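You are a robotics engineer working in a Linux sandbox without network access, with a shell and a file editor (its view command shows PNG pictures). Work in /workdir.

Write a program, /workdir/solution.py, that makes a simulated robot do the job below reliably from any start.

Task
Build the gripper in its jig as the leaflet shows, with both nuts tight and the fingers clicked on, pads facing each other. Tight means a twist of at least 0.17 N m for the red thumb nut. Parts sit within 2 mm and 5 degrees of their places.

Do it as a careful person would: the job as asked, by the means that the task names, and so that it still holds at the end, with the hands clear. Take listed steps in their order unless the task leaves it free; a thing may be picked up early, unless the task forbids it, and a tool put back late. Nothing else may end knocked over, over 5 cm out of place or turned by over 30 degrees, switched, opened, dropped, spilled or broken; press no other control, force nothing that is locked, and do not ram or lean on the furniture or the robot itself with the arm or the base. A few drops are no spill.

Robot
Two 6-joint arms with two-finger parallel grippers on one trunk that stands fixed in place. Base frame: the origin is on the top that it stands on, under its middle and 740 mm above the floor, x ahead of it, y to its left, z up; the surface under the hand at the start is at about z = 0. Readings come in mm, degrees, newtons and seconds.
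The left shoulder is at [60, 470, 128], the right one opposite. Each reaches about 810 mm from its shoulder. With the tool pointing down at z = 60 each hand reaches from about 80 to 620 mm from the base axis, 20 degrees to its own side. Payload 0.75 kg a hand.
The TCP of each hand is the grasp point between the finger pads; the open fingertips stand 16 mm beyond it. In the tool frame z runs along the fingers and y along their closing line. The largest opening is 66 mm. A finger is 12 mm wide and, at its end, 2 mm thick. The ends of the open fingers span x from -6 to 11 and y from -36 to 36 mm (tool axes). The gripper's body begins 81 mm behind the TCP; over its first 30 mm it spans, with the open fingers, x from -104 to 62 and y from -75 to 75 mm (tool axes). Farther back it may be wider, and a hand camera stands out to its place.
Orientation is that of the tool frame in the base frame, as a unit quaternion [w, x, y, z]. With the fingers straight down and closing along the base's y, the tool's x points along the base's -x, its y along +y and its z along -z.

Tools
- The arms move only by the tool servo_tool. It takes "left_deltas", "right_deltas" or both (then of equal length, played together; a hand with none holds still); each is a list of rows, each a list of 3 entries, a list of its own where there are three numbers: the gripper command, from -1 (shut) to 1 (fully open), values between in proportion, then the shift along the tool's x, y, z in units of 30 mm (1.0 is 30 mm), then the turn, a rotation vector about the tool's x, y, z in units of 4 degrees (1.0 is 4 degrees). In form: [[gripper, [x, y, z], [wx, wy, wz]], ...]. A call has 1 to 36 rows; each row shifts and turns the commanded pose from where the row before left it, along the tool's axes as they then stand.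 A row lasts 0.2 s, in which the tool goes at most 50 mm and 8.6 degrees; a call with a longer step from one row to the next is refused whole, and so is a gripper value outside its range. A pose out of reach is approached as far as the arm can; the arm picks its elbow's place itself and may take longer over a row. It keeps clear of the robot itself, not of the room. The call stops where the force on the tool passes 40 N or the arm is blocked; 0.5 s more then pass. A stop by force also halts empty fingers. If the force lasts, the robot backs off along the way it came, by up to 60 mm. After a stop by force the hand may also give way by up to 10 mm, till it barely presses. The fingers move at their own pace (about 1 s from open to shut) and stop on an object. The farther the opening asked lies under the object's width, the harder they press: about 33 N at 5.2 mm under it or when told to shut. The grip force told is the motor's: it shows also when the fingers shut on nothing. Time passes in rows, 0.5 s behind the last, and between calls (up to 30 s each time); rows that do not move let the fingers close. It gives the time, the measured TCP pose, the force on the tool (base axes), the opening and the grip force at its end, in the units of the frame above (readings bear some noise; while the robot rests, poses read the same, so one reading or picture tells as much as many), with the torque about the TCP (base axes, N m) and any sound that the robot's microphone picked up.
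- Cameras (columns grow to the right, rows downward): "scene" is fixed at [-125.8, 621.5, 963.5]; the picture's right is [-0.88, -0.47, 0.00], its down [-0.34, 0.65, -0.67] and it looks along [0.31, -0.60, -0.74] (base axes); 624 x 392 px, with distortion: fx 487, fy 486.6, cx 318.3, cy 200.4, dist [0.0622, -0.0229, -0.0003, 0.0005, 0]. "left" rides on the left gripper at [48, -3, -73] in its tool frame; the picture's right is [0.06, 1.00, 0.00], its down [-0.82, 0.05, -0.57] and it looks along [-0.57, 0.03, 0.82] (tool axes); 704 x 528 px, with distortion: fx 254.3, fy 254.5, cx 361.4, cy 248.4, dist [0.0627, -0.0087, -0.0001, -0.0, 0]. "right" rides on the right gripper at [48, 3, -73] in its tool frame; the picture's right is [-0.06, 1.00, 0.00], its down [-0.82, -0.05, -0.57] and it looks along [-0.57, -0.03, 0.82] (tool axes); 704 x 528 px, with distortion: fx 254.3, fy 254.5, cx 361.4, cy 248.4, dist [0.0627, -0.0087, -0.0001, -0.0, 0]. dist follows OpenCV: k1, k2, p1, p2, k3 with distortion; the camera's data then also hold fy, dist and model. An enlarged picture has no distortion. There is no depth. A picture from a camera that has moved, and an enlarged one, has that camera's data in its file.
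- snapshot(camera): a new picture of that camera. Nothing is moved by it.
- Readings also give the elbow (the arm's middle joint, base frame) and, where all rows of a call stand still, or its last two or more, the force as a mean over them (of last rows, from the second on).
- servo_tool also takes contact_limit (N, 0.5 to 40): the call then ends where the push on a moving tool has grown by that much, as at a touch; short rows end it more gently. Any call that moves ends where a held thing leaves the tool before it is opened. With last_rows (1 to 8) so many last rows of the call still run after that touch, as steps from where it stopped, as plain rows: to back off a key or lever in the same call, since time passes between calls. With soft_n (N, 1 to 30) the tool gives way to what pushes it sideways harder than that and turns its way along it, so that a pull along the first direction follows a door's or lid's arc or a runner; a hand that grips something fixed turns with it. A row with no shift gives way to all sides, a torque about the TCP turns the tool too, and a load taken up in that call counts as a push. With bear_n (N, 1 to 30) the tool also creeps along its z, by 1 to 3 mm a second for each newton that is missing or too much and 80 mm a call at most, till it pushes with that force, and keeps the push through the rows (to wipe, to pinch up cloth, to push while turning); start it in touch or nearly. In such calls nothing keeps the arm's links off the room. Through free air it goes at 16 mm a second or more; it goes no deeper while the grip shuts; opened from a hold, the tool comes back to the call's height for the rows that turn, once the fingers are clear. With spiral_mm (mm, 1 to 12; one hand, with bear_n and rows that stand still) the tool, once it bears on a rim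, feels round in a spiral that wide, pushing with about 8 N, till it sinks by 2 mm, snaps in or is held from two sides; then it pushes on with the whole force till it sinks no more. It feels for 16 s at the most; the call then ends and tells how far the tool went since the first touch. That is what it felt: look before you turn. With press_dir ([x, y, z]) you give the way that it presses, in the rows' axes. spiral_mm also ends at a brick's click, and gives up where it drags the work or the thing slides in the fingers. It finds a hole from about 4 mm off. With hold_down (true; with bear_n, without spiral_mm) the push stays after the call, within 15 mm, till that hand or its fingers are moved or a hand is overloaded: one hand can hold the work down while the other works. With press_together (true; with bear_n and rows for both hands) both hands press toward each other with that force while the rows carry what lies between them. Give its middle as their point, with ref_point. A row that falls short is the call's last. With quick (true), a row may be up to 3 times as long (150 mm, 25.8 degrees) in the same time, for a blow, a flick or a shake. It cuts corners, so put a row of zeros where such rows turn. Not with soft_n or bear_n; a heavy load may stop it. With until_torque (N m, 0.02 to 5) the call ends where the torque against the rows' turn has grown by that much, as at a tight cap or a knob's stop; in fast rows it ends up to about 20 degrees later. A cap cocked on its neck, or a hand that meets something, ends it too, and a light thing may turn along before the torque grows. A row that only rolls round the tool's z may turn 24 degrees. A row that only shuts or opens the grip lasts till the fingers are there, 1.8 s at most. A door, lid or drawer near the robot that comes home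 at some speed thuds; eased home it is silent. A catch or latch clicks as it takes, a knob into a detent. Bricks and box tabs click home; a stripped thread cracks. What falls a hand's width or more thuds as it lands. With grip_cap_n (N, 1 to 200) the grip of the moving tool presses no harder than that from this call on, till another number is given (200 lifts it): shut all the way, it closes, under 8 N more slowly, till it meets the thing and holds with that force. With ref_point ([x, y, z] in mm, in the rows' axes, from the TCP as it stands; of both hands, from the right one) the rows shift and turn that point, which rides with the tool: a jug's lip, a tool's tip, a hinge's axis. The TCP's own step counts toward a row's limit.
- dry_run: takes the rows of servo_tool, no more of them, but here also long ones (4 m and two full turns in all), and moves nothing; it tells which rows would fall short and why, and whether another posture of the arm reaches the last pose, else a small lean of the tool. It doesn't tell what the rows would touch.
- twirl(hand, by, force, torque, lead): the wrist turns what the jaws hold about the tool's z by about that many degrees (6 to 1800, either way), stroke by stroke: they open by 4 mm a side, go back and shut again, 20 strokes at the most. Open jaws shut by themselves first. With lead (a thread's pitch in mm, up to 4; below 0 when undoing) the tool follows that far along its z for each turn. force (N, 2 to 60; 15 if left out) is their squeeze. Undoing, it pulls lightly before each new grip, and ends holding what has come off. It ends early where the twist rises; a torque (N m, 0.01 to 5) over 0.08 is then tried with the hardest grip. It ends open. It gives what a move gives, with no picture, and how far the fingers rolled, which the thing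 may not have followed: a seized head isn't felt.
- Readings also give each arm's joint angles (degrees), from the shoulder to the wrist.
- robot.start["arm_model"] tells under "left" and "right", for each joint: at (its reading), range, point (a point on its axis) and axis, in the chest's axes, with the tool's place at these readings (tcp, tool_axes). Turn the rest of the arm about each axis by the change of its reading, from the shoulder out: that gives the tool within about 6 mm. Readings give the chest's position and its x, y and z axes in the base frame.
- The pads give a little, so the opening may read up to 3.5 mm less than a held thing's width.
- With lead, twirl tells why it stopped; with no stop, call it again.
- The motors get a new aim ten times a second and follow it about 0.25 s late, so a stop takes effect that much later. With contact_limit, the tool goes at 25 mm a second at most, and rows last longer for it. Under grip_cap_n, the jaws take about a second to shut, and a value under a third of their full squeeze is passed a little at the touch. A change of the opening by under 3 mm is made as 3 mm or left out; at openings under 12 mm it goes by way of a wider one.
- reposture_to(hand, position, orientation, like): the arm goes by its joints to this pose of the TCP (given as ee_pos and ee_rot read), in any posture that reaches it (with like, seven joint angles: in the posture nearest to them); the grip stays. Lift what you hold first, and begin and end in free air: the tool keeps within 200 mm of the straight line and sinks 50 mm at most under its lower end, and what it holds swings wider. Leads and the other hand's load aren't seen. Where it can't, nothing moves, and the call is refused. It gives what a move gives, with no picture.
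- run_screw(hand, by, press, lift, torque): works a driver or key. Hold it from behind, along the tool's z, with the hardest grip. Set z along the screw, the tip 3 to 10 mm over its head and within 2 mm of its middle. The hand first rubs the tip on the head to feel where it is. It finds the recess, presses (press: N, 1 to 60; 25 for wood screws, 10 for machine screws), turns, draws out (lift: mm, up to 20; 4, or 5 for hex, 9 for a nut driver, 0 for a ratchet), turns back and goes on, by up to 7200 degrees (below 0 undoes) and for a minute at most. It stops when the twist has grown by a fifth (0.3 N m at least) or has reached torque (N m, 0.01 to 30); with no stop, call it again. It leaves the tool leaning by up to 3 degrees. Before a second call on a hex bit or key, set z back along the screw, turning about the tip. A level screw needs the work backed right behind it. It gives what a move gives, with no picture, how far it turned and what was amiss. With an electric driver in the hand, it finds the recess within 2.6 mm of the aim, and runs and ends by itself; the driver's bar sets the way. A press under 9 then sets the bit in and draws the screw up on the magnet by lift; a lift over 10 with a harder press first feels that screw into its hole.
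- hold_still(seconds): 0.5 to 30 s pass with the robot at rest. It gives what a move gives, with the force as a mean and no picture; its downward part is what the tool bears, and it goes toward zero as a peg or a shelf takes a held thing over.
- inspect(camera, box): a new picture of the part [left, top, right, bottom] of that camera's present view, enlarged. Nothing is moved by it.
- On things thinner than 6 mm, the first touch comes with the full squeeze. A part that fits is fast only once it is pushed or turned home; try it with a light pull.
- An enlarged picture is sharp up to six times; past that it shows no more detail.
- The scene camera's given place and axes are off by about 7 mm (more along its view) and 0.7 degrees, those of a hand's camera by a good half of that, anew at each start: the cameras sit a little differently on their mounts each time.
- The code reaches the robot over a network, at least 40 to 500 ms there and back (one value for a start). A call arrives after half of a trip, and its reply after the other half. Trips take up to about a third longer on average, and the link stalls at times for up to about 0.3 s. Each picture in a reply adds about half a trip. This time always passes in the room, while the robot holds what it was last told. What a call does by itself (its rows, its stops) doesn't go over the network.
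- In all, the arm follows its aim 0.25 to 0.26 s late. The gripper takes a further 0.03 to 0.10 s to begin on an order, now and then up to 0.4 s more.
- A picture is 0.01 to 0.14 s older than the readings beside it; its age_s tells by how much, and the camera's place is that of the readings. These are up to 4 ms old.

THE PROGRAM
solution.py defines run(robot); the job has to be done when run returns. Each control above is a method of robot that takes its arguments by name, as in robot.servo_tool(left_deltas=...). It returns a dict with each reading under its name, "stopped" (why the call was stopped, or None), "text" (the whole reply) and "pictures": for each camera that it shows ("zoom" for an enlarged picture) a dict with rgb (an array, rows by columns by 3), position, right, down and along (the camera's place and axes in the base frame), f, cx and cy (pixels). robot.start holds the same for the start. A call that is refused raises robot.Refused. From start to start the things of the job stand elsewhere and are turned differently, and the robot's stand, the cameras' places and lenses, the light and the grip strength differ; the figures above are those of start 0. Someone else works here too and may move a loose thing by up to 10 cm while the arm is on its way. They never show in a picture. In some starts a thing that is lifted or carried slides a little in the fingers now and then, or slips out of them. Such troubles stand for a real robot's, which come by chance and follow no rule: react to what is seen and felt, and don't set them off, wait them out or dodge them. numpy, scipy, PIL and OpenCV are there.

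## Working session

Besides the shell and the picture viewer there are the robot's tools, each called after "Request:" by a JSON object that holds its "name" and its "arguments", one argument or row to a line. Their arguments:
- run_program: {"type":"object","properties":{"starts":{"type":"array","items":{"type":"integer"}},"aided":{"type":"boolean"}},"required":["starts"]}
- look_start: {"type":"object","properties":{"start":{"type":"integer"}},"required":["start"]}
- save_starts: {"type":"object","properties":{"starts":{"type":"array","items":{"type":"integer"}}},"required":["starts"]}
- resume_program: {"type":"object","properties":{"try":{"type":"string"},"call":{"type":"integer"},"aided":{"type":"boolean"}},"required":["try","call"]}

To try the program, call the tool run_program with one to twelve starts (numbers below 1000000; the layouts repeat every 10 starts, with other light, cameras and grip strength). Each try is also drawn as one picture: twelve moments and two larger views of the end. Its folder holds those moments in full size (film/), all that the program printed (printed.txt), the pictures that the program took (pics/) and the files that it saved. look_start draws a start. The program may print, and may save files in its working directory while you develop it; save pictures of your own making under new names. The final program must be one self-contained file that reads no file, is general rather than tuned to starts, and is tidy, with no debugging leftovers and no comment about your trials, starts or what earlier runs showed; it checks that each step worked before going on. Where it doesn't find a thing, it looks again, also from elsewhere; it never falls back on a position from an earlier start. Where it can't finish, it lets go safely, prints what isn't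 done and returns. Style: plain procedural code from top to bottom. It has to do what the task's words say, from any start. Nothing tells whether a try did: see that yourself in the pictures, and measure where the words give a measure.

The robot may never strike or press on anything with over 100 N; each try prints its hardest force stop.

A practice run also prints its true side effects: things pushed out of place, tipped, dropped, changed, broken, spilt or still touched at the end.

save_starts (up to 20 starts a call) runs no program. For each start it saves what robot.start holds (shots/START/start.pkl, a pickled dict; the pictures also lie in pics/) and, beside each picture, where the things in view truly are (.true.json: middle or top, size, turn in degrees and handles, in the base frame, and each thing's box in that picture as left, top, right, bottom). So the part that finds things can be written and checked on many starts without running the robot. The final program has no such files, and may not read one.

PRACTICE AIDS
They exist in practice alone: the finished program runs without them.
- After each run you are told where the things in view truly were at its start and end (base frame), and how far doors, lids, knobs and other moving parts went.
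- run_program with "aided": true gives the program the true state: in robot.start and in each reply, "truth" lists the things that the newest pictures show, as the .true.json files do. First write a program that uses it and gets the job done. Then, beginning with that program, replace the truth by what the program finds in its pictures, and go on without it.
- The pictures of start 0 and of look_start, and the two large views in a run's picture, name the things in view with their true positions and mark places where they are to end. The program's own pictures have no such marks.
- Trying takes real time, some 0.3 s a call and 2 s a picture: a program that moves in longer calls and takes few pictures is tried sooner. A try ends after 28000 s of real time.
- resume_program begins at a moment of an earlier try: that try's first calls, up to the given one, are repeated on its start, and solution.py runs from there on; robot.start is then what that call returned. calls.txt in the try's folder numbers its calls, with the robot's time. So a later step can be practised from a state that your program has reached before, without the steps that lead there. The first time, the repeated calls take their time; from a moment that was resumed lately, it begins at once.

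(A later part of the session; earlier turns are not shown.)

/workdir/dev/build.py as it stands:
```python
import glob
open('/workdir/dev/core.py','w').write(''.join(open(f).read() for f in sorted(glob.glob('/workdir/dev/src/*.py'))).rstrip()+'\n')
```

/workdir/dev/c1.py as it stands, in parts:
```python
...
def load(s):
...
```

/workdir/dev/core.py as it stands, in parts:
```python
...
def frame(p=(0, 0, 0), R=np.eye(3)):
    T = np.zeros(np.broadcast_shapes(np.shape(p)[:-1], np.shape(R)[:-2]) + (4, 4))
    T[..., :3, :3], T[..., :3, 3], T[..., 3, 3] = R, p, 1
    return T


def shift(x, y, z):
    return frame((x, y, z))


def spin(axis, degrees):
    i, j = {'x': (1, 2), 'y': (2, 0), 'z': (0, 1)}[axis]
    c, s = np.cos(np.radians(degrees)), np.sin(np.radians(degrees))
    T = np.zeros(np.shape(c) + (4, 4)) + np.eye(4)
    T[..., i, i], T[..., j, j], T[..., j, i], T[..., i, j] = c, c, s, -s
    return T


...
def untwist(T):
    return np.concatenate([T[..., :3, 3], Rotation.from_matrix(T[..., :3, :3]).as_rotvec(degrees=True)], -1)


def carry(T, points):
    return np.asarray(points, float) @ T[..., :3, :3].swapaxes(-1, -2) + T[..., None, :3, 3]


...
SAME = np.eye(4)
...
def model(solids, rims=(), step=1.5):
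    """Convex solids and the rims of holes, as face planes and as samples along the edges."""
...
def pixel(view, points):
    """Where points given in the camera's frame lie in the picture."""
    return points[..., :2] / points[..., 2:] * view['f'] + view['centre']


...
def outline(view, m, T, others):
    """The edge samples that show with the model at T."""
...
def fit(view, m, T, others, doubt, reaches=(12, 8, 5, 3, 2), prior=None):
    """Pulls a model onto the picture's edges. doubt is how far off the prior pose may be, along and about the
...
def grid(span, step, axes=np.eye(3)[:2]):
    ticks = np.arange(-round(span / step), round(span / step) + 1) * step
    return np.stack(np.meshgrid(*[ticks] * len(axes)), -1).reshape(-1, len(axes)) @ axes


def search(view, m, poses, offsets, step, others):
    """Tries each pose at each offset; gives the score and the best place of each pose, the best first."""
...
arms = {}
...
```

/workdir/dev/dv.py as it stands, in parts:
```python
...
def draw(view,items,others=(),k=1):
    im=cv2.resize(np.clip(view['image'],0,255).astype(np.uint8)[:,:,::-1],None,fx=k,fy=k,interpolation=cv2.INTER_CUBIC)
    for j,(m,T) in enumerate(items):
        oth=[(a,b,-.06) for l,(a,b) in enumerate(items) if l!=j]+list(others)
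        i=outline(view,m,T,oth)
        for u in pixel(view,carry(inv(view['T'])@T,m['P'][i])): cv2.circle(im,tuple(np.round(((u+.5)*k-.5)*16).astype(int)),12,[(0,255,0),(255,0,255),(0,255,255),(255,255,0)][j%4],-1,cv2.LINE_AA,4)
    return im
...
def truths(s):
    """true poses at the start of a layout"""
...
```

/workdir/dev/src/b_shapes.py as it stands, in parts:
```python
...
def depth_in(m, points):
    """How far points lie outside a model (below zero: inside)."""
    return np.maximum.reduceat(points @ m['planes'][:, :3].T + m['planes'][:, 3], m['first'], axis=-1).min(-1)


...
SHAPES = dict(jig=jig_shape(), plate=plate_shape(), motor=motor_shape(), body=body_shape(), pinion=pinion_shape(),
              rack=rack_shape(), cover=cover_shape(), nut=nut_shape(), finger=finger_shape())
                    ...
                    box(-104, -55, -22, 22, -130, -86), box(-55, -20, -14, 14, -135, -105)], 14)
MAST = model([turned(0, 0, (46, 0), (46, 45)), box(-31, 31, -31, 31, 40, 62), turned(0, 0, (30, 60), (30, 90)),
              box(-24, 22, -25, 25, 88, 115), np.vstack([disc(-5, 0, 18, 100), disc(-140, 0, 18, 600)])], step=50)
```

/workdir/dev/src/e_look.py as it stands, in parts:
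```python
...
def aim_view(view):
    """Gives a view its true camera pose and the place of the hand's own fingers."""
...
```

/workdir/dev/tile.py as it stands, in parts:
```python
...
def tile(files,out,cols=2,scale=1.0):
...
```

```bash
cd /workdir; cat dev/src/e_look.py dev/src/f_find.py; cat dev/dv.py dev/c1.py dev/c3.py
```

```text
# ---------------------------------------------------------------- looking

def aim_view(view):
    """Gives a view its true camera pose and the place of the hand's own fingers."""
    arm = arms[view['hand']]
    view['tool'] = tool_at(arm, view['q'])
    view['T'] = view['tool'] @ camera_mount(arm)
    view['fixed'] = [(JAWS[s], view['tool'] @ shift(0, s * view['gap'] / 2, 0), 2.) for s in BOTH] + [(MAST, SAME, 4.)]
    return view


def make_view(arm, picture):
    camera = camera_frame(picture)
    return aim_view(dict(hand=arm['hand'], camera=camera, reading=arm['reading'], gap=arm['gap'], edges={},
                         q=solve(arm, camera @ inv(arm['mount'])), f=picture['f'],
                         centre=np.array([picture['cx'], picture['cy']]), size=np.array(picture['rgb'].shape[1::-1]),
                         image=cv2.GaussianBlur(picture['rgb'].astype(np.float32), (0, 0), .8)))


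def look(arm, points=None, margin=8):
    """A picture from the hand, enlarged on the given points."""
    lens, size = arm['lens'], arm['size']
    middle, half = size / 2, size / 2
    if points is not None:
        P = carry(inv(tool_at(arm) @ camera_mount(arm)), points)
        ahead = np.maximum(P[:, 2:], 20)
        rays = np.vstack([(P[:, :2] + s * margin) / ahead for s in BOTH]).clip(-1.5, 1.5)
        u = rays * (1 + lens['dist'][0] * (rays ** 2).sum(1, keepdims=True)) * lens['f'] + [lens['cx'], lens['cy']]
        low, high = u.min(0).clip(0, size), u.max(0).clip(0, size)
        half = size / 2 * max(((high - low) / size).max(), 1 / 6)
        middle = ((low + high) / 2).clip(half, size - half)
    reply = robot.inspect(camera=arm['hand'], box=[int(round(v)) for v in (*(middle - half), *(middle + half))])
    view = make_view(arm, reply['pictures']['zoom'])
    arm['q'] = view['q']
    return view


def match_readings(arm, views):
    """Finds the camera's given mount, and the small offset between its given place and the pose readings."""
    tools, cameras = (np.array([view[key] for view in views]) for key in ('reading', 'camera'))
    A = np.vstack([np.c_[T[:3, :3], np.eye(3)] for T in tools] + [np.c_[np.zeros((3, 3)), np.diag([.2, .2, 2])]])
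    answer = np.linalg.lstsq(A, np.r_[(place_of(cameras) - place_of(tools)).ravel(), 0, 0, 0], rcond=None)[0]
    turn = Rotation.from_matrix((inv(tools) @ cameras)[:, :3, :3]).mean().as_matrix()
    arm['mount'], arm['skew'] = frame(answer[:3], turn), answer[3:]
    for view in views:
        view['q'] = solve(arm, view['camera'] @ inv(arm['mount']))


def note_jig(view, T, firm):
    """Keeps a measured pose of the jig, with its weights, for the calibration."""
    spread = inv(firm + 1e-3 * np.eye(6)) * 4 + np.diag([.15, .15, .15, .05, .05, .04]) ** 2
    view['jig'] = inv(view['T']) @ T
    view['weights'] = np.linalg.cholesky(inv(spread)).T


def calibrate(views):
    """Finds the flaws of both arms, and the jig's place, that best explain all sightings of the jig."""
    n = len(FLAW_SIZE)
    sets = [(arm, [view for view in views if view['hand'] == hand and 'jig' in view]) for hand, arm in arms.items()]
    data = [[np.array([view[key] for view in seen]) for key in ('q', 'jig', 'weights')] for _, seen in sets]

    def misses(x):
        world['jig'] = shift(x[0], x[1], 0) @ spin('z', x[2])
        out = []
        for (arm, seen), (q, jig, weights), flaws in zip(sets, data, x[3:].reshape(2, n)):
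            arm['flaws'] = flaws * FLAW_SIZE
            if seen:
                miss = (weights @ gap_between(world['jig'], tool_at(arm, q) @ camera_mount(arm) @ jig)[..., None])[..., 0]
                out.append((miss / (1 + (miss ** 2).sum(1, keepdims=True) / 25) ** .3).ravel())
        return np.concatenate(out + [x[3:]])

    start = np.concatenate([untwist(world['jig'])[[0, 1, 5]]] + [arm['flaws'] / FLAW_SIZE for arm in arms.values()])
    misses(least_squares(misses, start, method='lm', ftol=1e-4, max_nfev=1500).x)
    for view in views:
        aim_view(view)


# ---------------------------------------------------------------- finding the parts

def resting(kind, turn=SAME):
    """The part turned so and set on the bench, its middle over the origin."""
    corners = carry(turn, SHAPES[kind]['corners'])
    low, high = corners.min(0), corners.max(0)
    return shift(*-(low + high)[:2] / 2, -low[2]) @ turn


# How each kind looks: its colours, after how many degrees it looks the same, and how it lies at first.
LOOKS = dict(jig=(('dark',), 180, SAME), plate=(('light',), 180, SAME), motor=(('light', 'dark'), 90, SAME),
             body=(('light',), 180, SAME), pinion=(('brass',), 30, SAME), rack=(('light', 'dark'), 360, SAME),
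             cover=(('dark',), 180, SAME), nut=(('red',), 18, SAME), finger=(('orange', 'dark'), 360, spin('y', 103.4)))
ON_BENCH = (20, 20, .8, .4, .4, 20)
CELL = 3
BENCH = np.stack(np.meshgrid(np.arange(-300, 600, CELL), np.arange(-600, 600, CELL), [0.], indexing='ij'), -1)[:, :, 0]


def from_above(view, layer, height):
    """A layer of the picture, laid out on the bench's grid at this height."""
    P = carry(inv(view['T']), BENCH + [0, 0, height])
    u = np.where((P[..., 2:] > 20) & (norm(P, axis=-1, keepdims=True) < 520), pixel(view, P), -9)
    return cv2.remap(layer.astype(np.float32), u.astype(np.float32), None, cv2.INTER_LINEAR)


def silhouette(view, things):
    mask = np.zeros(view['size'][::-1], np.uint8)
    for m, T, _ in things:
        for solid in m['solids']:
            P = carry(inv(view['T']) @ T, solid)
            P[:, 2] = np.maximum(P[:, 2], 3)
            cv2.fillConvexPoly(mask, cv2.convexHull(pixel(view, P).clip(-2e4, 2e4).astype(np.int32)), 1)
    return cv2.dilate(mask, np.ones((5, 5))) > 0


def colours(view, others):
    """Sorts the pixels by how they differ from the blue bench top."""
    red, green, blue = np.log(np.moveaxis(view['image'], 2, 0) + 5)
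    tones = np.array([blue - red, green - (red + blue) / 2, (red + green + blue) / 3])
    known = ~silhouette(view, others)
    sample = tones[:, known & (tones[2] > np.percentile(tones[2], 75) - .7)]
    sample = sample[:, sample[0] > np.percentile(sample[0], 88) - .1]
    cold, hue, bright = tones - np.median(sample, 1)[:, None, None]
    warm = cold < -.5
    dark = ~warm & ((bright < -.7) | (bright < -.35) & (cold < -.11))
    layers = dict(red=warm & (hue < .2 * cold), brass=warm & (hue > -.035 * cold), dark=dark,
                  light=~warm & ~dark & (cold < -.11), bench=~dark & (cold >= -.11))
    layers['orange'] = warm & ~layers['red'] & ~layers['brass']
    return {name: layer & known for name, layer in layers.items()}


def likely_places(view, layers, kind, rest):
    """Where a patch of the part's colour and size lies, with bench top around it."""
    names, period, _ = LOOKS[kind]
    corners = carry(rest, SHAPES[kind]['corners'])
    half, height = corners.max(0)[:2], min(corners[:, 2].max() / 2, 20 if kind != 'plate' else 8)
    own = from_above(view, np.any([layers[name] for name in names], 0), height)
    first = cv2.blur(from_above(view, layers[names[0]], height), (int(half.max() / CELL) | 1,) * 2)
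    bench = from_above(view, layers['bench'], height)
    patch = grid(norm(half) + 16, CELL)
    side = int(round(len(patch) ** .5))
    yaws = np.arange(0, min(period, 180), 15) if period > 30 else np.zeros(1)
    scores = []
    for yaw in yaws:
        out = (np.abs(carry(spin('z', -yaw), patch)[:, :2]) - half).max(1).reshape(side, side).T
        inside, around = (cv2.filter2D(layer, -1, (mask / mask.sum()).astype(np.float32))
                          for layer, mask in ((own, out < 0), (bench, (out > 4) & (out < 16))))
        scores.append(inside * around * (first > .1))
    best, which = np.max(scores, 0), np.argmax(scores, 0)
    places = []
    while best.max() > .2 and len(places) < 4:
        cell = np.unravel_index(best.argmax(), best.shape)
        places.append(frame(BENCH[cell]) @ spin('z', yaws[which[cell]]))
        best[norm(BENCH - BENCH[cell], axis=2) < half.max() + 10] = 0
    return places


def find(view, kind, others, rest=None, doubt=ON_BENCH):
    """The parts of this kind that lie on the bench in the picture."""
    m, (_, period, usual) = SHAPES[kind], LOOKS[kind]
    rest = resting(kind, usual) if rest is None else rest
    if 'layers' not in view:
        view['layers'] = colours(view, others)
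    turns = np.arange(0, period, 10) if period <= 30 else np.add.outer(np.arange(0, period, 180), (-14, -7, 0, 7, 14))
    found = []
    for spot in likely_places(view, view['layers'], kind, rest):
        results = search(view, m, spot @ spin('z', turns.ravel()) @ rest, grid(16, 2), 2, others)
        if results and results[0][0] > .03:
            T, quality, firm = max((fit(view, m, T, others, doubt, (8, 5, 3, 2)) for _, T in results[:2]),
                                   key=lambda result: result[1])
            whole = dict(view, centre=view['centre'] + 5e3, size=view['size'] + 1e4)
            shown = len(outline(view, m, T, others)) / max(1, len(outline(whole, m, T, [])))
            found.append(dict(kind=kind, T=T, score=quality * min(1, shown + .2), firm=firm, s=results[0][0], shown=shown))
    return found

import sys,pickle,time,glob,types
sys.path.insert(0,'/workdir/dev')
import core
from core import *
from tile import tile
np.set_printoptions(precision=2,suppress=True,linewidth=200)
def draw(view,items,others=(),k=1):
    im=cv2.resize(np.clip(view['image'],0,255).astype(np.uint8)[:,:,::-1],None,fx=k,fy=k,interpolation=cv2.INTER_CUBIC)
    for j,(m,T) in enumerate(items):
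        oth=[(a,b,-.06) for l,(a,b) in enumerate(items) if l!=j]+list(others)
        i=outline(view,m,T,oth)
        for u in pixel(view,carry(inv(view['T'])@T,m['P'][i])): cv2.circle(im,tuple(np.round(((u+.5)*k-.5)*16).astype(int)),12,[(0,255,0),(255,0,255),(0,255,255),(255,255,0)][j%4],-1,cv2.LINE_AA,4)
    return im
def boot(s):
    core.robot=types.SimpleNamespace(start=pickle.load(open(f'/workdir/shots/{s}/start.pkl','rb')))
    for h in SIDES: arms[h]=new_arm(h)
KIND={'mounting plate':'plate','gripper motor':'motor','gripper body':'body','brass pinion':'pinion','slotted cover':'cover','toothed rack':'rack','red thumb nut':'nut','gripper finger':'finger'}
def truths(s):
    """true poses at the start of a layout"""
    out={}
    for l in pickle.load(open(f'/workdir/runs/010_start{s}/log.pkl','rb')):
        t=l['truth']; t=t['things'] if isinstance(t,dict) else t
        for th in t or []:
            if th['name'] in KIND: out[(th['name'],round(th['centre'][0]/15),round(th['centre'][1]/15))]=th
    return [(KIND[th['name']],th) for th in out.values()]
from dv import *
from xlib import pose
JIG={0:(178,-65),1:(155,-45),2:(82,-10),3:(70,0),4:(178,-52),5:(78,0),6:(68,5),7:(80,0),8:(72,-5),9:(190,-55)}
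def load(s):
    boot(s); V=[]
    for l in pickle.load(open(f'../runs/010_start{s}/log.pkl','rb')):
        if l['hand']=='scene': continue
        a=arms[l['hand']]; take_readings(a,l['read']); p=dict(l['pic'])
        if 'dist' in p:
            K=np.array([[p['f'],0,p['cx']],[0,p['fy'],p['cy']],[0,0,1]]); K2=K.copy(); K2[0,0]=K2[1,1]=266
            p['rgb']=cv2.undistort(p['rgb'],K,p['dist'],None,K2); p['f']=266
        v=make_view(a,p); v['tag']=l['tag']; V.append(v)
    for h in arms: match_readings(arms[h],[v for v in V if v['hand']==h])
    for v in V: aim_view(v)
    return V
if __name__=='__main__':
  for s in map(int,sys.argv[1:]):
    V=load(s); J=SHAPES['jig']; world['jig']=shift(*JIG[s],0)@spin('z',90); t0=time.time()
    JV=[v for v in V if v['tag']!='survey']
    for k,v in enumerate(JV):
        T=search(v,J,yawed(world['jig'],np.arange(-8,9,4)),grid(30,2.5),2.5,v['fixed'])[0][1]
        T,q,F=fit(v,J,T,v['fixed'],[10,10,10,4,4,4],(24,16,12,8)); T,q,F=fit_well(v,J,T,v['fixed'],[10,10,10,4,4,4])
        if q>.6: note_jig(v,T,F)
        v['qq']=q
    t1=time.time(); calibrate(V); t2=time.time()
    print(s,'q',np.array([v['qq'] for v in JV]))
    for it in range(2):
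      for v in V:
        T,q,F=fit_well(v,J,world['jig'],v['fixed'],[1.5,1.5,1.5,.5,.5,.5],tries=2); v['qq']=q; v.pop('jig',0)
        if q>.7: note_jig(v,T,F)
      calibrate(V)
    print('  q',np.array([v['qq'] for v in V]),t1-t0,t2-t1)
    E=np.array([gap_between(world['jig'],v['T']@v['jig']) for v in V if 'jig' in v and v['tag']!='survey']); print('  jig',untwist(world['jig']),'rms',E.std(0))
    for a in arms.values(): print('  ',a['flaws'],a['skew'])
    pickle.dump((arms,world),open(f'cal{s}.pkl','wb'))
from c1 import *
for s in map(int,sys.argv[1:]):
    V=load(s); A,W=pickle.load(open(f'cal{s}.pkl','rb')); arms.update(A); TR=truths(s); t0=time.time()
    best={}; false=[]
    for v in V:
        if v['tag']!='survey': continue
        aim_view(v); oth=v['fixed']+[(SHAPES['jig'],W['jig'],1)]
        for k in LOOKS:
            if k=='jig': continue
            for f in find(v,k,oth):
                c=(f['T']@inv(resting(k,LOOKS[k][2])))[:2,3]
                m=[(i,kk) for i,(kk,th) in enumerate(TR) if norm(c-th['centre'][:2])<(12 if kk==k else 60)]
                ok=[i for i,kk in m if kk==k]
                if ok:
                    yaw=untwist(f['T']@inv(resting(k,LOOKS[k][2])))[5]; p=LOOKS[k][1]
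                    best.setdefault(ok[0],[]).append((round(f['score'],2),round((yaw-TR[ok[0]][1]['yaw']+p/2)%p-p/2)))
                elif f['score']>.45: false.append((k,c.round().astype(int).tolist(),round(float(f['score']),2),[kk for i,kk in m]))
    print(s,'%.1fs'%(time.time()-t0),' '.join('%s %.2f/%d'%(k[:3],*max(best.get(i,[(0,0)]))) for i,(k,th) in enumerate(TR))); print('   false',sorted(false,key=lambda f:-f[2])[:5])
```

View /workdir/start0/pics/000_scene.png

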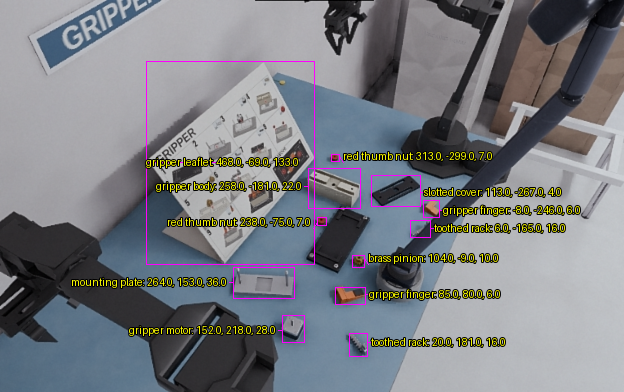

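```bash
cd /workdir; ls -t v | head -40; ls runs/010_start5 runs/010_start5/film; cat dev/xlib.py; cat dev/tile.py
```

```text
a.png
b.png
runs/010_start5:
calls.txt
film
film.png
log.pkl
out.txt
pics
printed.txt
solution.py

runs/010_start5/film:
00_0s.png
01_5s.png
02_11s.png
03_16s.png
04_26s.png
05_31s.png
06_31s.png
07_37s.png
08_43s.png
09_50s.png
10_54s.png
11_54s.png
import numpy as np, pickle
from scipy.spatial.transform import Rotation as Rot
np.set_printoptions(precision=2,suppress=True,linewidth=200)
def q2R(q): return Rot.from_quat([q[1],q[2],q[3],q[0]]).as_matrix()
def R2q(R):
    q=Rot.from_matrix(R).as_quat(); return [q[3],q[0],q[1],q[2]]
def Rz(a): return Rot.from_euler('z',a,degrees=True).as_matrix()
def Ry(a): return Rot.from_euler('y',a,degrees=True).as_matrix()
def Rx(a): return Rot.from_euler('x',a,degrees=True).as_matrix()
DOWN=np.diag([-1.,1,-1])
def rv(R): return Rot.from_matrix(R).as_rotvec(degrees=True)
def pose(r,h): return np.array(r[h+'_ee_pos']),q2R(r[h+'_ee_rot'])
def rows_between(p0,R0,p1,R1,g,step=30,astep=6,nmin=1):
    w=rv(R0.T@R1); d=p1-p0
    n=int(max(nmin,np.ceil(np.linalg.norm(d)/step),np.ceil(np.linalg.norm(w)/astep)))
    rows=[];R=R0
    dR=Rot.from_rotvec(w/n,degrees=True).as_matrix()
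    for i in range(n):
        rows.append([g,list(R.T@d/n/30),list(w/n/4)]); R=R@dR
    return rows

IDX=[0,1,3,4,5,6]
def fk(model,q,jac=False):
    R=np.eye(3); t=np.zeros(3); ax=[];pt=[]
    for i,a in zip(IDX,q):
        w=R@np.array(model['axis'][i]); w/=np.linalg.norm(w); p=R@np.array(model['point'][i])+t
        ax.append(w);pt.append(p)
        D=Rot.from_rotvec(w*np.radians(a-model['at'][i])).as_matrix()
        R=D@R; t=D@(t-p)+p
    tcp=R@np.array(model['tcp'])+t
    T=R@Rot.from_matrix(np.array(model['tool_axes']).T).as_matrix()
    if jac:
        J=np.array([np.r_[np.cross(w,tcp-p)*np.pi/180,w] for w,p in zip(ax,pt)]).T
        return tcp+[0,0,128],T,J
    return tcp+[0,0,128],T
def ik(model,p,R,q0):
    q=np.array(q0,float)
    for i in range(60):
        pp,RR,J=fk(model,q,True)
        e=np.r_[p-pp,rv(R@RR.T)]
        W=np.array([1,1,1,3,3,3.])
        dq=np.linalg.solve((J*W[:,None]).T@(J*W[:,None])+1e-3*np.eye(6),(J*W[:,None]).T@(e*W))
        m=np.abs(dq).max()
        q+=dq*min(1,15/max(m,1e-9))
        if m<1e-4: break
    return q,np.linalg.norm(e)
def joints(r,h): return np.array(r[h+'_joint angles'])[IDX]

CAM={'left':(np.array([48,-3,-73.]),),'right':(np.array([48,3,-73.]),)}
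SH={'left':np.array([60,470.,128]),'right':np.array([60,-470.,128])}
class X:
    def __init__(s,robot):
        s.robot=robot; s.r=robot.start; s.M=robot.start.get('arm_model') or pickle.load(open('/workdir/shots/0/start.pkl','rb'))['arm_model']
        s.C={h:pose(s.r,h) for h in SH}; s.Q={h:joints(s.r,h) for h in SH}; s.g={h:1 for h in SH}; s.log=[]; s.n=0
    def path(s,h,p,R,dq=8):
        q0=s.Q[h]; best=None
        az=np.degrees(np.arctan2(p[1]-SH[h][1],p[0]-SH[h][0])); sg=-1 if h=='left' else 1
        for q7 in (-120,0,120):
            q,e=ik(s.M[h],p,R,[sg*az,0,80,0,90,q7])
            q[5]=(q[5]+180)%360-180
            rg=np.array(s.M[h]['range'])[IDX]
            if e<0.1 and (q>rg[:,0]+1).all() and (q<rg[:,1]-1).all() and abs(q[3])<100: best=q;break
        return best
    def jmove(s,h,p,R,g=None,**kw):
        q=s.path(h,np.array(p,float),R)
        if q is None: print('unreachable',p); return None
        if g is not None: s.g[h]=g
        q0=s.Q[h]; p0=s.C[h][0]
        for n in range(1,200):
            P=[fk(s.M[h],q0+(q-q0)*i/n) for i in range(n+1)]
            P=[(p0+(p-p0)*i/n,a[1]) for i,a in enumerate(P)]
            if all(np.linalg.norm(a[0]-b[0])<45 and np.linalg.norm(rv(a[1].T@b[1]))<8.3 for a,b in zip(P,P[1:])): break
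        P[0]=s.C[h]
        rows=[]
        for a,b in zip(P,P[1:]): rows+=rows_between(*a,*b,s.g[h],step=49,astep=8.5)
        for i in range(0,len(rows),36):
            s.r=s.robot.servo_tool(**{h+'_deltas':rows[i:i+36]},**kw)
        s.C[h]=(np.array(p,float),R); s.Q[h]=q
        pr,Rr=pose(s.r,h)
        print('%.1f'%s.r['time_s'],h,'p',pr,'err',pr-p,rv(Rr@R.T),s.r['stopped'],[l for l in s.r['text'].split('\n') if ':' not in l or not l.startswith(('left_','right_','chest','time','left joints','right joints'))])
        return s.r
    def shot(s,h,tag,box=None):
        r=s.robot.snapshot(camera=h) if box is None else s.robot.inspect(camera=h,box=[int(v) for v in box])
        pic=r['pictures'][h if box is None else 'zoom']
        s.log.append(dict(tag=tag,hand=h,pic=pic,read={k:v for k,v in s.r.items() if k!='pictures'},truth=r.get('truth'),box=box))
        return pic
    def save(s): pickle.dump(s.log,open('log.pkl','wb'))
def project(pic,P):
    v=np.atleast_2d(P)-pic['position']; z=v@pic['along']; x=v@pic['right']/z; y=v@pic['down']/z
    if 'dist' in pic:
        r2=x*x+y*y; k=1+pic['dist'][0]*r2+pic['dist'][1]*r2*r2; x=x*k;y=y*k
    return np.c_[pic['f']*x+pic['cx'],pic.get('fy',pic['f'])*y+pic['cy']]
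import sys,cv2,numpy as np
def tile(files,out,cols=2,scale=1.0):
    ims=[cv2.imread(f) if isinstance(f,str) else f for f in files]
    ims=[cv2.resize(i,None,fx=scale,fy=scale,interpolation=cv2.INTER_AREA if scale<1 else cv2.INTER_CUBIC) for i in ims]
    h=max(i.shape[0] for i in ims); w=max(i.shape[1] for i in ims)
    rows=(len(ims)+cols-1)//cols
    o=np.zeros((rows*h,cols*w,3),np.uint8)
    for k,i in enumerate(ims):
        o[k//cols*h:k//cols*h+i.shape[0],k%cols*w:k%cols*w+i.shape[1]]=i
    cv2.imwrite(out,o)
if __name__=='__main__':
    tile(sys.argv[4:],sys.argv[1],int(sys.argv[2]),float(sys.argv[3]))
```

```bash
cd /workdir/dev; sed -i 's/turned(0, 0, (46, 0), (46, 45))/turned(0, 0, (50.5, 0), (50.5, 45))/' src/b_shapes.py
cat > src/f_find.py <<'EOF'

# ---------------------------------------------------------------- finding the parts

# For each kind: how many there are, its colours, after what turn it is the same again, and how it lies at first.
KINDS = dict(jig=(1, ('dark',), 180, SAME), body=(1, ('light',), 180, SAME), plate=(1, ('light',), 180, SAME),
             cover=(1, ('dark',), 180, SAME), finger=(2, ('orange', 'dark'), 360, spin('y', 103.4)),
             motor=(1, ('light', 'dark'), 90, SAME), pinion=(1, ('brass',), 30, SAME), nut=(2, ('red',), 18, SAME),
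             rack=(2, ('light', 'dark'), 360, SAME))
ON_BENCH = (20, 20, .8, .4, .4, 20)
CELL = 4
BENCH = np.stack(np.meshgrid(np.arange(-300, 600, CELL), np.arange(-600, 600, CELL), [0.], indexing='ij'), -1)[:, :, 0]

parts = []


def resting(kind, turn):
    """The part turned so and set on the bench, its middle over the origin."""
    corners = carry(turn, SHAPES[kind]['corners'])
    low, high = corners.min(0), corners.max(0)
    return shift(*-(low + high)[:2] / 2, -low[2]) @ turn


def middle(part):
    m = SHAPES[part['kind']]
    return carry(part['T'], [(m['low'] + m['high']) / 2])[0]


def around(view, *left_out):
    """All that may hide something in this view."""
    return view['fixed'] + [(SHAPES[part['kind']], part['T'], .3) for part in parts
                            if not any(part is other for other in left_out)]


def from_above(view, layer, height):
    """A layer of the picture, laid out on the bench's grid at this height."""
    if height not in view['above']:
        P = carry(inv(view['T']), BENCH + [0, 0, height])
        near = (P[..., 2:] > 20) & (norm(P, axis=-1, keepdims=True) < 520)
        view['above'][height] = np.where(near, pixel(view, P), -9).astype(np.float32)
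    return cv2.remap(layer.astype(np.float32), view['above'][height], None, cv2.INTER_LINEAR)


def silhouette(view, things, rim=5):
    mask = np.zeros(view['size'][::-1], np.uint8)
    for m, T, _ in things:
        for solid in m['solids']:
            P = carry(inv(view['T']) @ T, solid)
            if P[:, 2].max() > 3:
                P[:, 2] = np.maximum(P[:, 2], 3)
                cv2.fillConvexPoly(mask, cv2.convexHull(pixel(view, P).clip(-2e4, 2e4).astype(np.int32)), 1)
    return cv2.dilate(mask, np.ones((rim, rim))) > 0


def colours(view):
    """Sorts the pixels by how they differ from the blue bench top."""
    if 'colours' not in view:
        red, green, blue = np.log(np.moveaxis(view['image'], 2, 0) + 5)
        tones = np.array([blue - red, green - (red + blue) / 2, (red + green + blue) / 3])
        sample = tones[:, ~silhouette(view, view['fixed']) & (tones[2] > np.percentile(tones[2], 75) - .7)]
        sample = sample[:, sample[0] >= np.percentile(sample[0], 88) - .1]
        cold, hue, bright = tones - np.median(sample, 1)[:, None, None]
        warm = cold < -.5
        dark = ~warm & ((bright < -.7) | (bright < -.35) & (cold < -.11))
        red, brass = warm & (hue < .2 * cold), warm & (hue > -.035 * cold)
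        view['colours'] = dict(red=red, brass=brass, orange=warm & ~red & ~brass, dark=dark,
                               light=~warm & ~dark & (cold < -.11), bench=~dark & (cold >= -.11))
    return view['colours']


def likely_places(view, kind, rest):
    """Where a patch of the part's colour and size lies, with bench top around it."""
    _, names, period, _ = KINDS[kind]
    corners = carry(rest, SHAPES[kind]['corners'])
    half, height = corners.max(0)[:2], 8 if kind == 'plate' else min(round(corners[:, 2].max() / 8) * 4, 24)
    known, layers = silhouette(view, around(view)), colours(view)
    own, first, bench = (from_above(view, layer, height) for layer in (
        np.any([layers[name] for name in names], 0) & ~known, layers[names[0]] & ~known, layers['bench'] | known))
    if first.sum() < 3:
        return []
    first = cv2.blur(first, (int(half.max() / CELL) | 1,) * 2) > .1
    patch = grid(norm(half) + 20, CELL)
    side = int(round(len(patch) ** .5))
    yaws = np.arange(0, 180, 15) if np.ptp(half) > 2 else np.arange(0, period, 30)
    scores = []
    for yaw in yaws:
        out = (np.abs(carry(spin('z', -yaw), patch)[:, :2]) - half).max(1).reshape(side, side).T
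        inside, outside = (cv2.filter2D(layer, -1, (mask / mask.sum()).astype(np.float32))
                           for layer, mask in ((own, out < 0), (bench, (out > 4) & (out < 20))))
        scores.append(inside * outside * first)
    best, which = np.max(scores, 0), np.argmax(scores, 0)
    places = []
    while best.max() > .2 and len(places) < 4:
        cell = np.unravel_index(best.argmax(), best.shape)
        places.append((best.max(), view, frame(BENCH[cell]) @ spin('z', yaws[which[cell]])))
        best[norm(BENCH - BENCH[cell], axis=2) < half.max() + 10] = 0
    return places


def likeness(view, kind, T, others):
    """How well the colours in and around the part's outline suit it, and how much of it shows."""
    layers, known = colours(view), silhouette(view, others)
    inside, wider = (silhouette(view, [(SHAPES[kind], T, 0)], rim) & ~known for rim in (1, 21))
    ring = wider & ~silhouette(view, [(SHAPES[kind], T, 0)], 9)
    whole = dict(view, centre=view['centre'] + 5e3, size=view['size'] + 1e4)
    shown = len(outline(view, SHAPES[kind], T, others)) / max(1, len(outline(whole, SHAPES[kind], T, [])))
    filled = (inside & ~layers['bench']).sum() / max(inside.sum(), 1)
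    clear = (ring & layers['bench']).sum() / max(ring.sum(), 1)
    return min(1, shown + .2) * min(1, filled + .3) * min(1, clear + .25)


def match(view, kind, spot, rest, doubt=ON_BENCH):
    """Fits the part near a likely place."""
    m, others = SHAPES[kind], around(view)
    period = KINDS[kind][2] if rest[2, 2] ** 2 > .99 else 360
    turns = np.arange(0, period, 10) if period <= 30 else np.add.outer(np.arange(0, period, 180), (-16, -8, 0, 8, 16))
    span = 30 if norm(m['high'] - m['low']) > 100 else 16
    results = search(view, m, spot @ spin('z', turns.ravel()) @ rest, grid(span, 2), 2, others)
    starts = [T for _, T in results[:1]] + [T for _, T in results[1:] if T[:2, :3].ravel() @ results[0][1][:2, :3].ravel() < 0][:1]
    fits = [fit(view, m, T, others, doubt, (8, 5, 3, 2)) for T in starts]
    return [dict(kind=kind, T=T, score=quality * likeness(view, kind, T, others), firm=firm, view=view, fitted=False)
            for T, quality, firm in fits]


def overlaps(part):
    m = SHAPES[part['kind']]
    return any((depth_in(SHAPES[other['kind']], carry(inv(other['T']) @ part['T'], m['P'][::5])) < 0).mean() > .05
               for other in parts)


def find(views, kind, rests, doubt=ON_BENCH):
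    """The best match for a part of this kind that is not yet known, or None."""
    places = [(*place, rest) for rest in rests for view in views for place in likely_places(view, kind, rest)]
    best = dict(score=0)
    for n, (_, view, spot, rest) in enumerate(sorted(places, key=lambda place: -place[0])[:8 * len(rests)]):
        best = max([best] + [part for part in match(view, kind, spot, rest, doubt) if not overlaps(part)],
                   key=lambda part: part['score'])
        if best['score'] > .95 - .04 * n / len(rests):
            break
    return best if best['score'] > .5 else None
EOF
sed -i "s/view\['fixed'\] = \[(JAWS/view['above'] = {}\n    view['fixed'] = [(JAWS/" src/e_look.py
python build.py
cat > c3.py <<'EOF'
from c1 import *
for s in map(int,sys.argv[1:]):
    V=load(s); A,W=pickle.load(open(f'cal{s}.pkl','rb')); arms.update(A); TR=truths(s); t0=time.time()
    V=[aim_view(v) for v in V if v['tag']=='survey']; parts.clear(); out=[]
    for k,(n,_,p,us) in KINDS.items():
        for i in range(n):
            rest=resting(k,us); f=find(V,k,[rest])
            if not f: out.append(k+' NONE'); continue
            parts.append(f); G=f['T']@inv(rest); c=G[:2,3]
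            if k=='jig': out.append('jig %.2f %.1f'%(f['score'],norm(c-W['jig'][:2,3]))); continue
            d,th=min(((norm(c-th['centre'][:2]),th) for kk,th in TR if kk==k),key=lambda a:a[0])
            out.append('%s %.2f/%.0f/%.0f'%(k[:3],f['score'],d,(untwist(G)[5]-th['yaw']+(180 if k=='rack' else 0)+p/2)%p-p/2))
    print(s,'%.1fs'%(time.time()-t0),' '.join(out))
EOF
export OPENBLAS_NUM_THREADS=1; (python c3.py 0 1 2 3 4 > o1 2>&1 & python c3.py 5 7 8 9 > o2 2>&1; wait); cat o1 o2
```

```text
0 31.9s jig 0.89 0.4 bod 0.93/1/-1 pla 0.81/2/-0 cov 0.73/3/0 fin 0.85/2/1 fin 0.84/1/-0 mot 0.71/2/-1 pin 0.71/3/-1 nut 0.88/3/1 nut 0.86/3/-1 rac 0.73/4/1 rac 0.64/3/-1
1 31.3s jig 0.94 0.1 bod 0.92/2/0 pla 0.74/3/-0 cov 0.80/5/-0 fin 0.85/2/1 fin 0.84/1/-1 mot 0.70/3/2 pin 0.74/2/-1 nut 0.91/1/-8 nut 0.88/4/2 rac 0.73/3/0 rac 0.74/3/0
2 32.8s jig 0.91 0.2 bod 0.75/3/-0 pla 0.84/2/0 cov 0.70/3/-0 fin 0.86/1/1 fin 0.86/2/1 mot 0.76/2/0 pin 0.69/3/0 nut 0.92/1/-2 nut 0.89/3/-3 rac 0.68/3/0 rac 0.53/5/-8
3 30.9s jig 0.93 0.5 bod 0.64/2/1 pla 0.71/3/-0 cov 0.84/2/0 fin 0.90/1/-1 fin 0.88/2/-1 mot 0.85/2/0 pin 0.73/4/-3 nut 0.93/4/4 nut 0.87/2/4 rac 0.74/1/0 rac 0.66/4/-0
4 32.1s jig 0.91 0.5 bod 0.78/4/0 pla 0.84/5/0 cov 0.77/6/-0 fin 0.83/3/0 fin 0.81/6/-0 mot 0.81/3/-1 pin 0.76/3/-2 nut 0.91/5/-9 nut 0.89/3/-6 rac 0.52/5/-3 rack NONE
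5 32.2s jig 0.87 0.2 bod 0.90/5/1 pla 0.85/6/0 cov 0.82/7/0 fin 0.84/6/-1 fin 0.84/7/0 mot 0.79/6/1 pin 0.73/6/-3 nut 0.90/7/-4 nut 0.90/5/-8 rac 0.78/6/0 rac 0.63/7/0
7 30.7s jig 0.91 0.1 bod 0.93/2/-1 pla 0.78/2/-0 cov 0.87/2/-1 fin 0.93/3/-0 fin 0.81/4/0 mot 0.74/1/-1 pin 0.70/2/4 nut 0.89/3/-0 nut 0.90/2/-7 rac 0.82/1/0 rac 0.67/1/1
8 32.5s jig 0.91 0.3 bod 0.76/4/1 pla 0.85/1/0 cov 0.70/3/-0 fin 0.89/1/0 fin 0.79/1/0 motor NONE pin 0.68/1/1 nut 0.91/2/-2 nut 0.86/2/-3 rac 0.64/2/-1 rack NONE
9 30.8s jig 0.91 0.2 bod 0.95/4/0 pla 0.83/3/0 cov 0.82/2/1 fin 0.85/2/-0 fin 0.85/2/0 mot 0.94/3/1 pin 0.75/3/1 nut 0.83/4/0 nut 0.82/4/-4 rac 0.74/2/1 rac 0.53/3/1
```

```bash
cd /workdir/dev; cat > c4.py <<'EOF'
from c1 import *
ims=[]
for s,kinds in ((4,['rack']),(8,['rack','motor'])):
    V=load(s); A,W=pickle.load(open(f'cal{s}.pkl','rb')); arms.update(A); TR=truths(s)
    V=[aim_view(v) for v in V if v['tag']=='survey']
    for k,th in TR:
        if k not in kinds: continue
        print(s,k,th['centre'],th['yaw'])
        for v in V:
            P=carry(inv(v['T']),[th['centre']]); u=pixel(v,P)[0].astype(int)
            im=cv2.copyMakeBorder(np.clip(v['image'],0,255).astype(np.uint8)[:,:,::-1],60,60,60,60,cv2.BORDER_CONSTANT)
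            if P[0,2]>0 and (u>0).all() and (u<v['size']).all(): ims.append(cv2.resize(im[u[1]+15:u[1]+105,u[0]+15:u[0]+105],None,fx=2,fy=2))
            else: ims.append(np.zeros((180,180,3),np.uint8))
tile(ims,'/workdir/v/a.png',6)
EOF
python c4.py
```

```text
4 rack [57.0, 79.0, 16.0] 178.0
4 rack [181.0, 275.0, 16.0] 174.0
8 motor [297.0, 107.0, 28.0] 161.0
8 rack [250.0, -260.0, 16.0] -46.0
8 rack [264.0, -165.0, 16.0] 91.0
```

View /workdir/v/a.png

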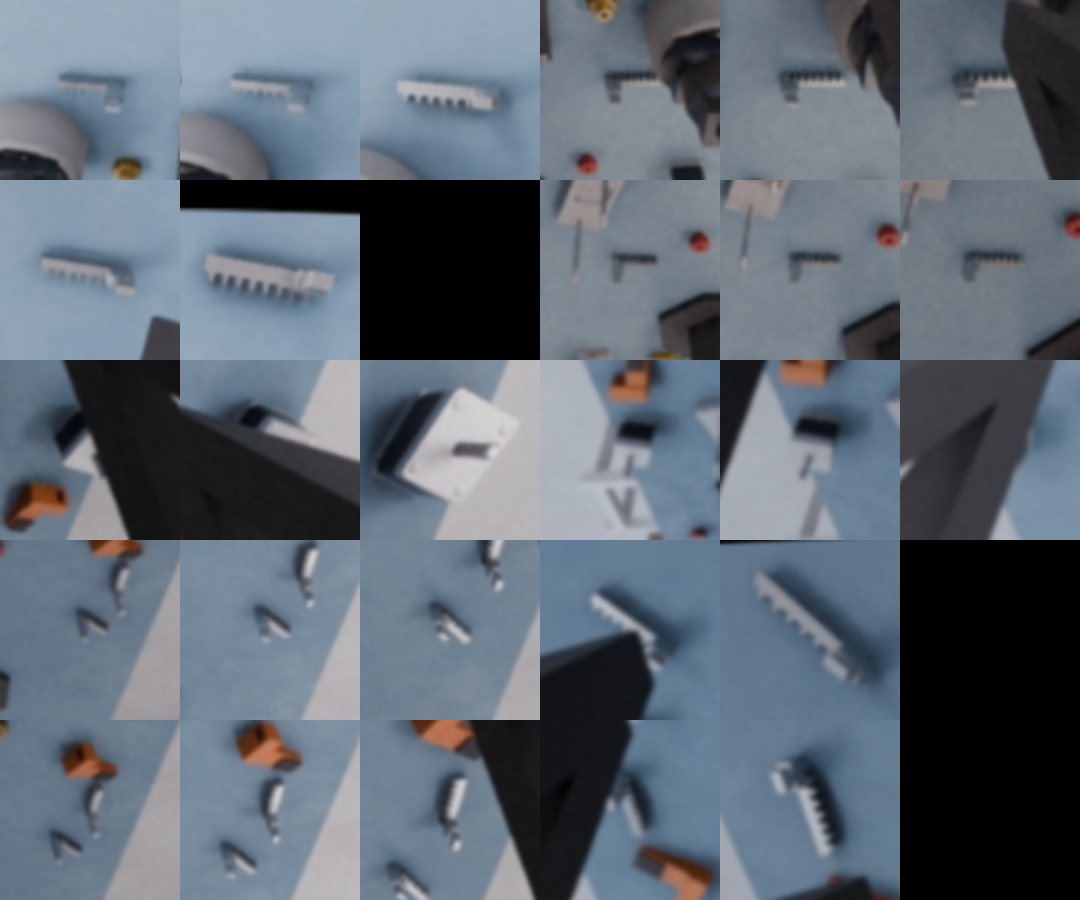

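```bash
cd /workdir/dev; cat > c4.py <<'EOF'
from c1 import *
ims=[]
for s in (0,4,5,7):
    V=load(s); A,W=pickle.load(open(f'cal{s}.pkl','rb')); arms.update(A); TR=truths(s)
    V=[aim_view(v) for v in V]
    E=[]
    for k,th in TR:
        if k not in ('nut','finger','body'): continue
        rest=resting(k,KINDS[k][3])
        for v in V:
            if v['tag']!='survey': continue
            r=match(v,k,frame([*th['centre'][:2],0])@spin('z',th['yaw']),rest)
            if r and r[0]['score']>.8: E.append((v['hand'][0],th['centre'][:2],((r[0]['T']@inv(rest))[:2,3]-th['centre'][:2]).round(1).tolist()))
    print(s,E[::3])
    if s in (5,7):
      for v in V:
        if v['tag']=='survey' and abs(abs(v['tool'][1,3])-200)<40:
            im=draw(v,[(model(MAST['solids'],step=3),SAME)],v['fixed'][:2],k=2); u=(pixel(v,carry(inv(v['T']),[[0,0,40]]))[0]*2).astype(int)
            ims.append(cv2.copyMakeBorder(im,200,200,200,200,0)[u[1]:u[1]+400,u[0]:u[0]+400])
tile(ims,'/workdir/v/a.png',4,.8)
EOF
python c4.py
```

```text
0 [('l', [258.0, -181.0], [-1.0, 2.0]), ('r', [313.0, -299.0], [-2.1, -1.4]), ('l', [-8.0, -246.0], [0.5, 3.9]), ('r', [238.0, -75.0], [-1.6, -2.1]), ('r', [85.0, 80.0], [1.3, -2.4])]
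4 [('r', [202.0, -215.0], [-2.9, -3.2]), ('r', [104.0, 230.0], [-1.8, -6.7]), ('r', [287.0, -49.0], [-3.9, -5.0]), ('r', [121.0, -204.0], [-3.8, -3.2])]
5 [('l', [160.0, 97.0], [5.0, 1.6]), ('r', [160.0, 97.0], [6.1, -1.1]), ('l', [145.0, -136.0], [6.8, 1.6]), ('r', [145.0, -136.0], [7.2, -0.5]), ('r', [261.0, 275.0], [5.8, -4.3]), ('l', [265.0, 162.0], [4.5, 0.8]), ('r', [241.0, -3.0], [5.9, -0.7])]
7 [('l', [8.0, 296.0], [1.5, -0.8]), ('l', [155.0, 59.0], [0.7, -1.0]), ('r', [155.0, 59.0], [1.0, -2.6]), ('r', [253.0, 13.0], [0.4, -3.1]), ('r', [289.0, -262.0], [-0.7, -1.5])]
```

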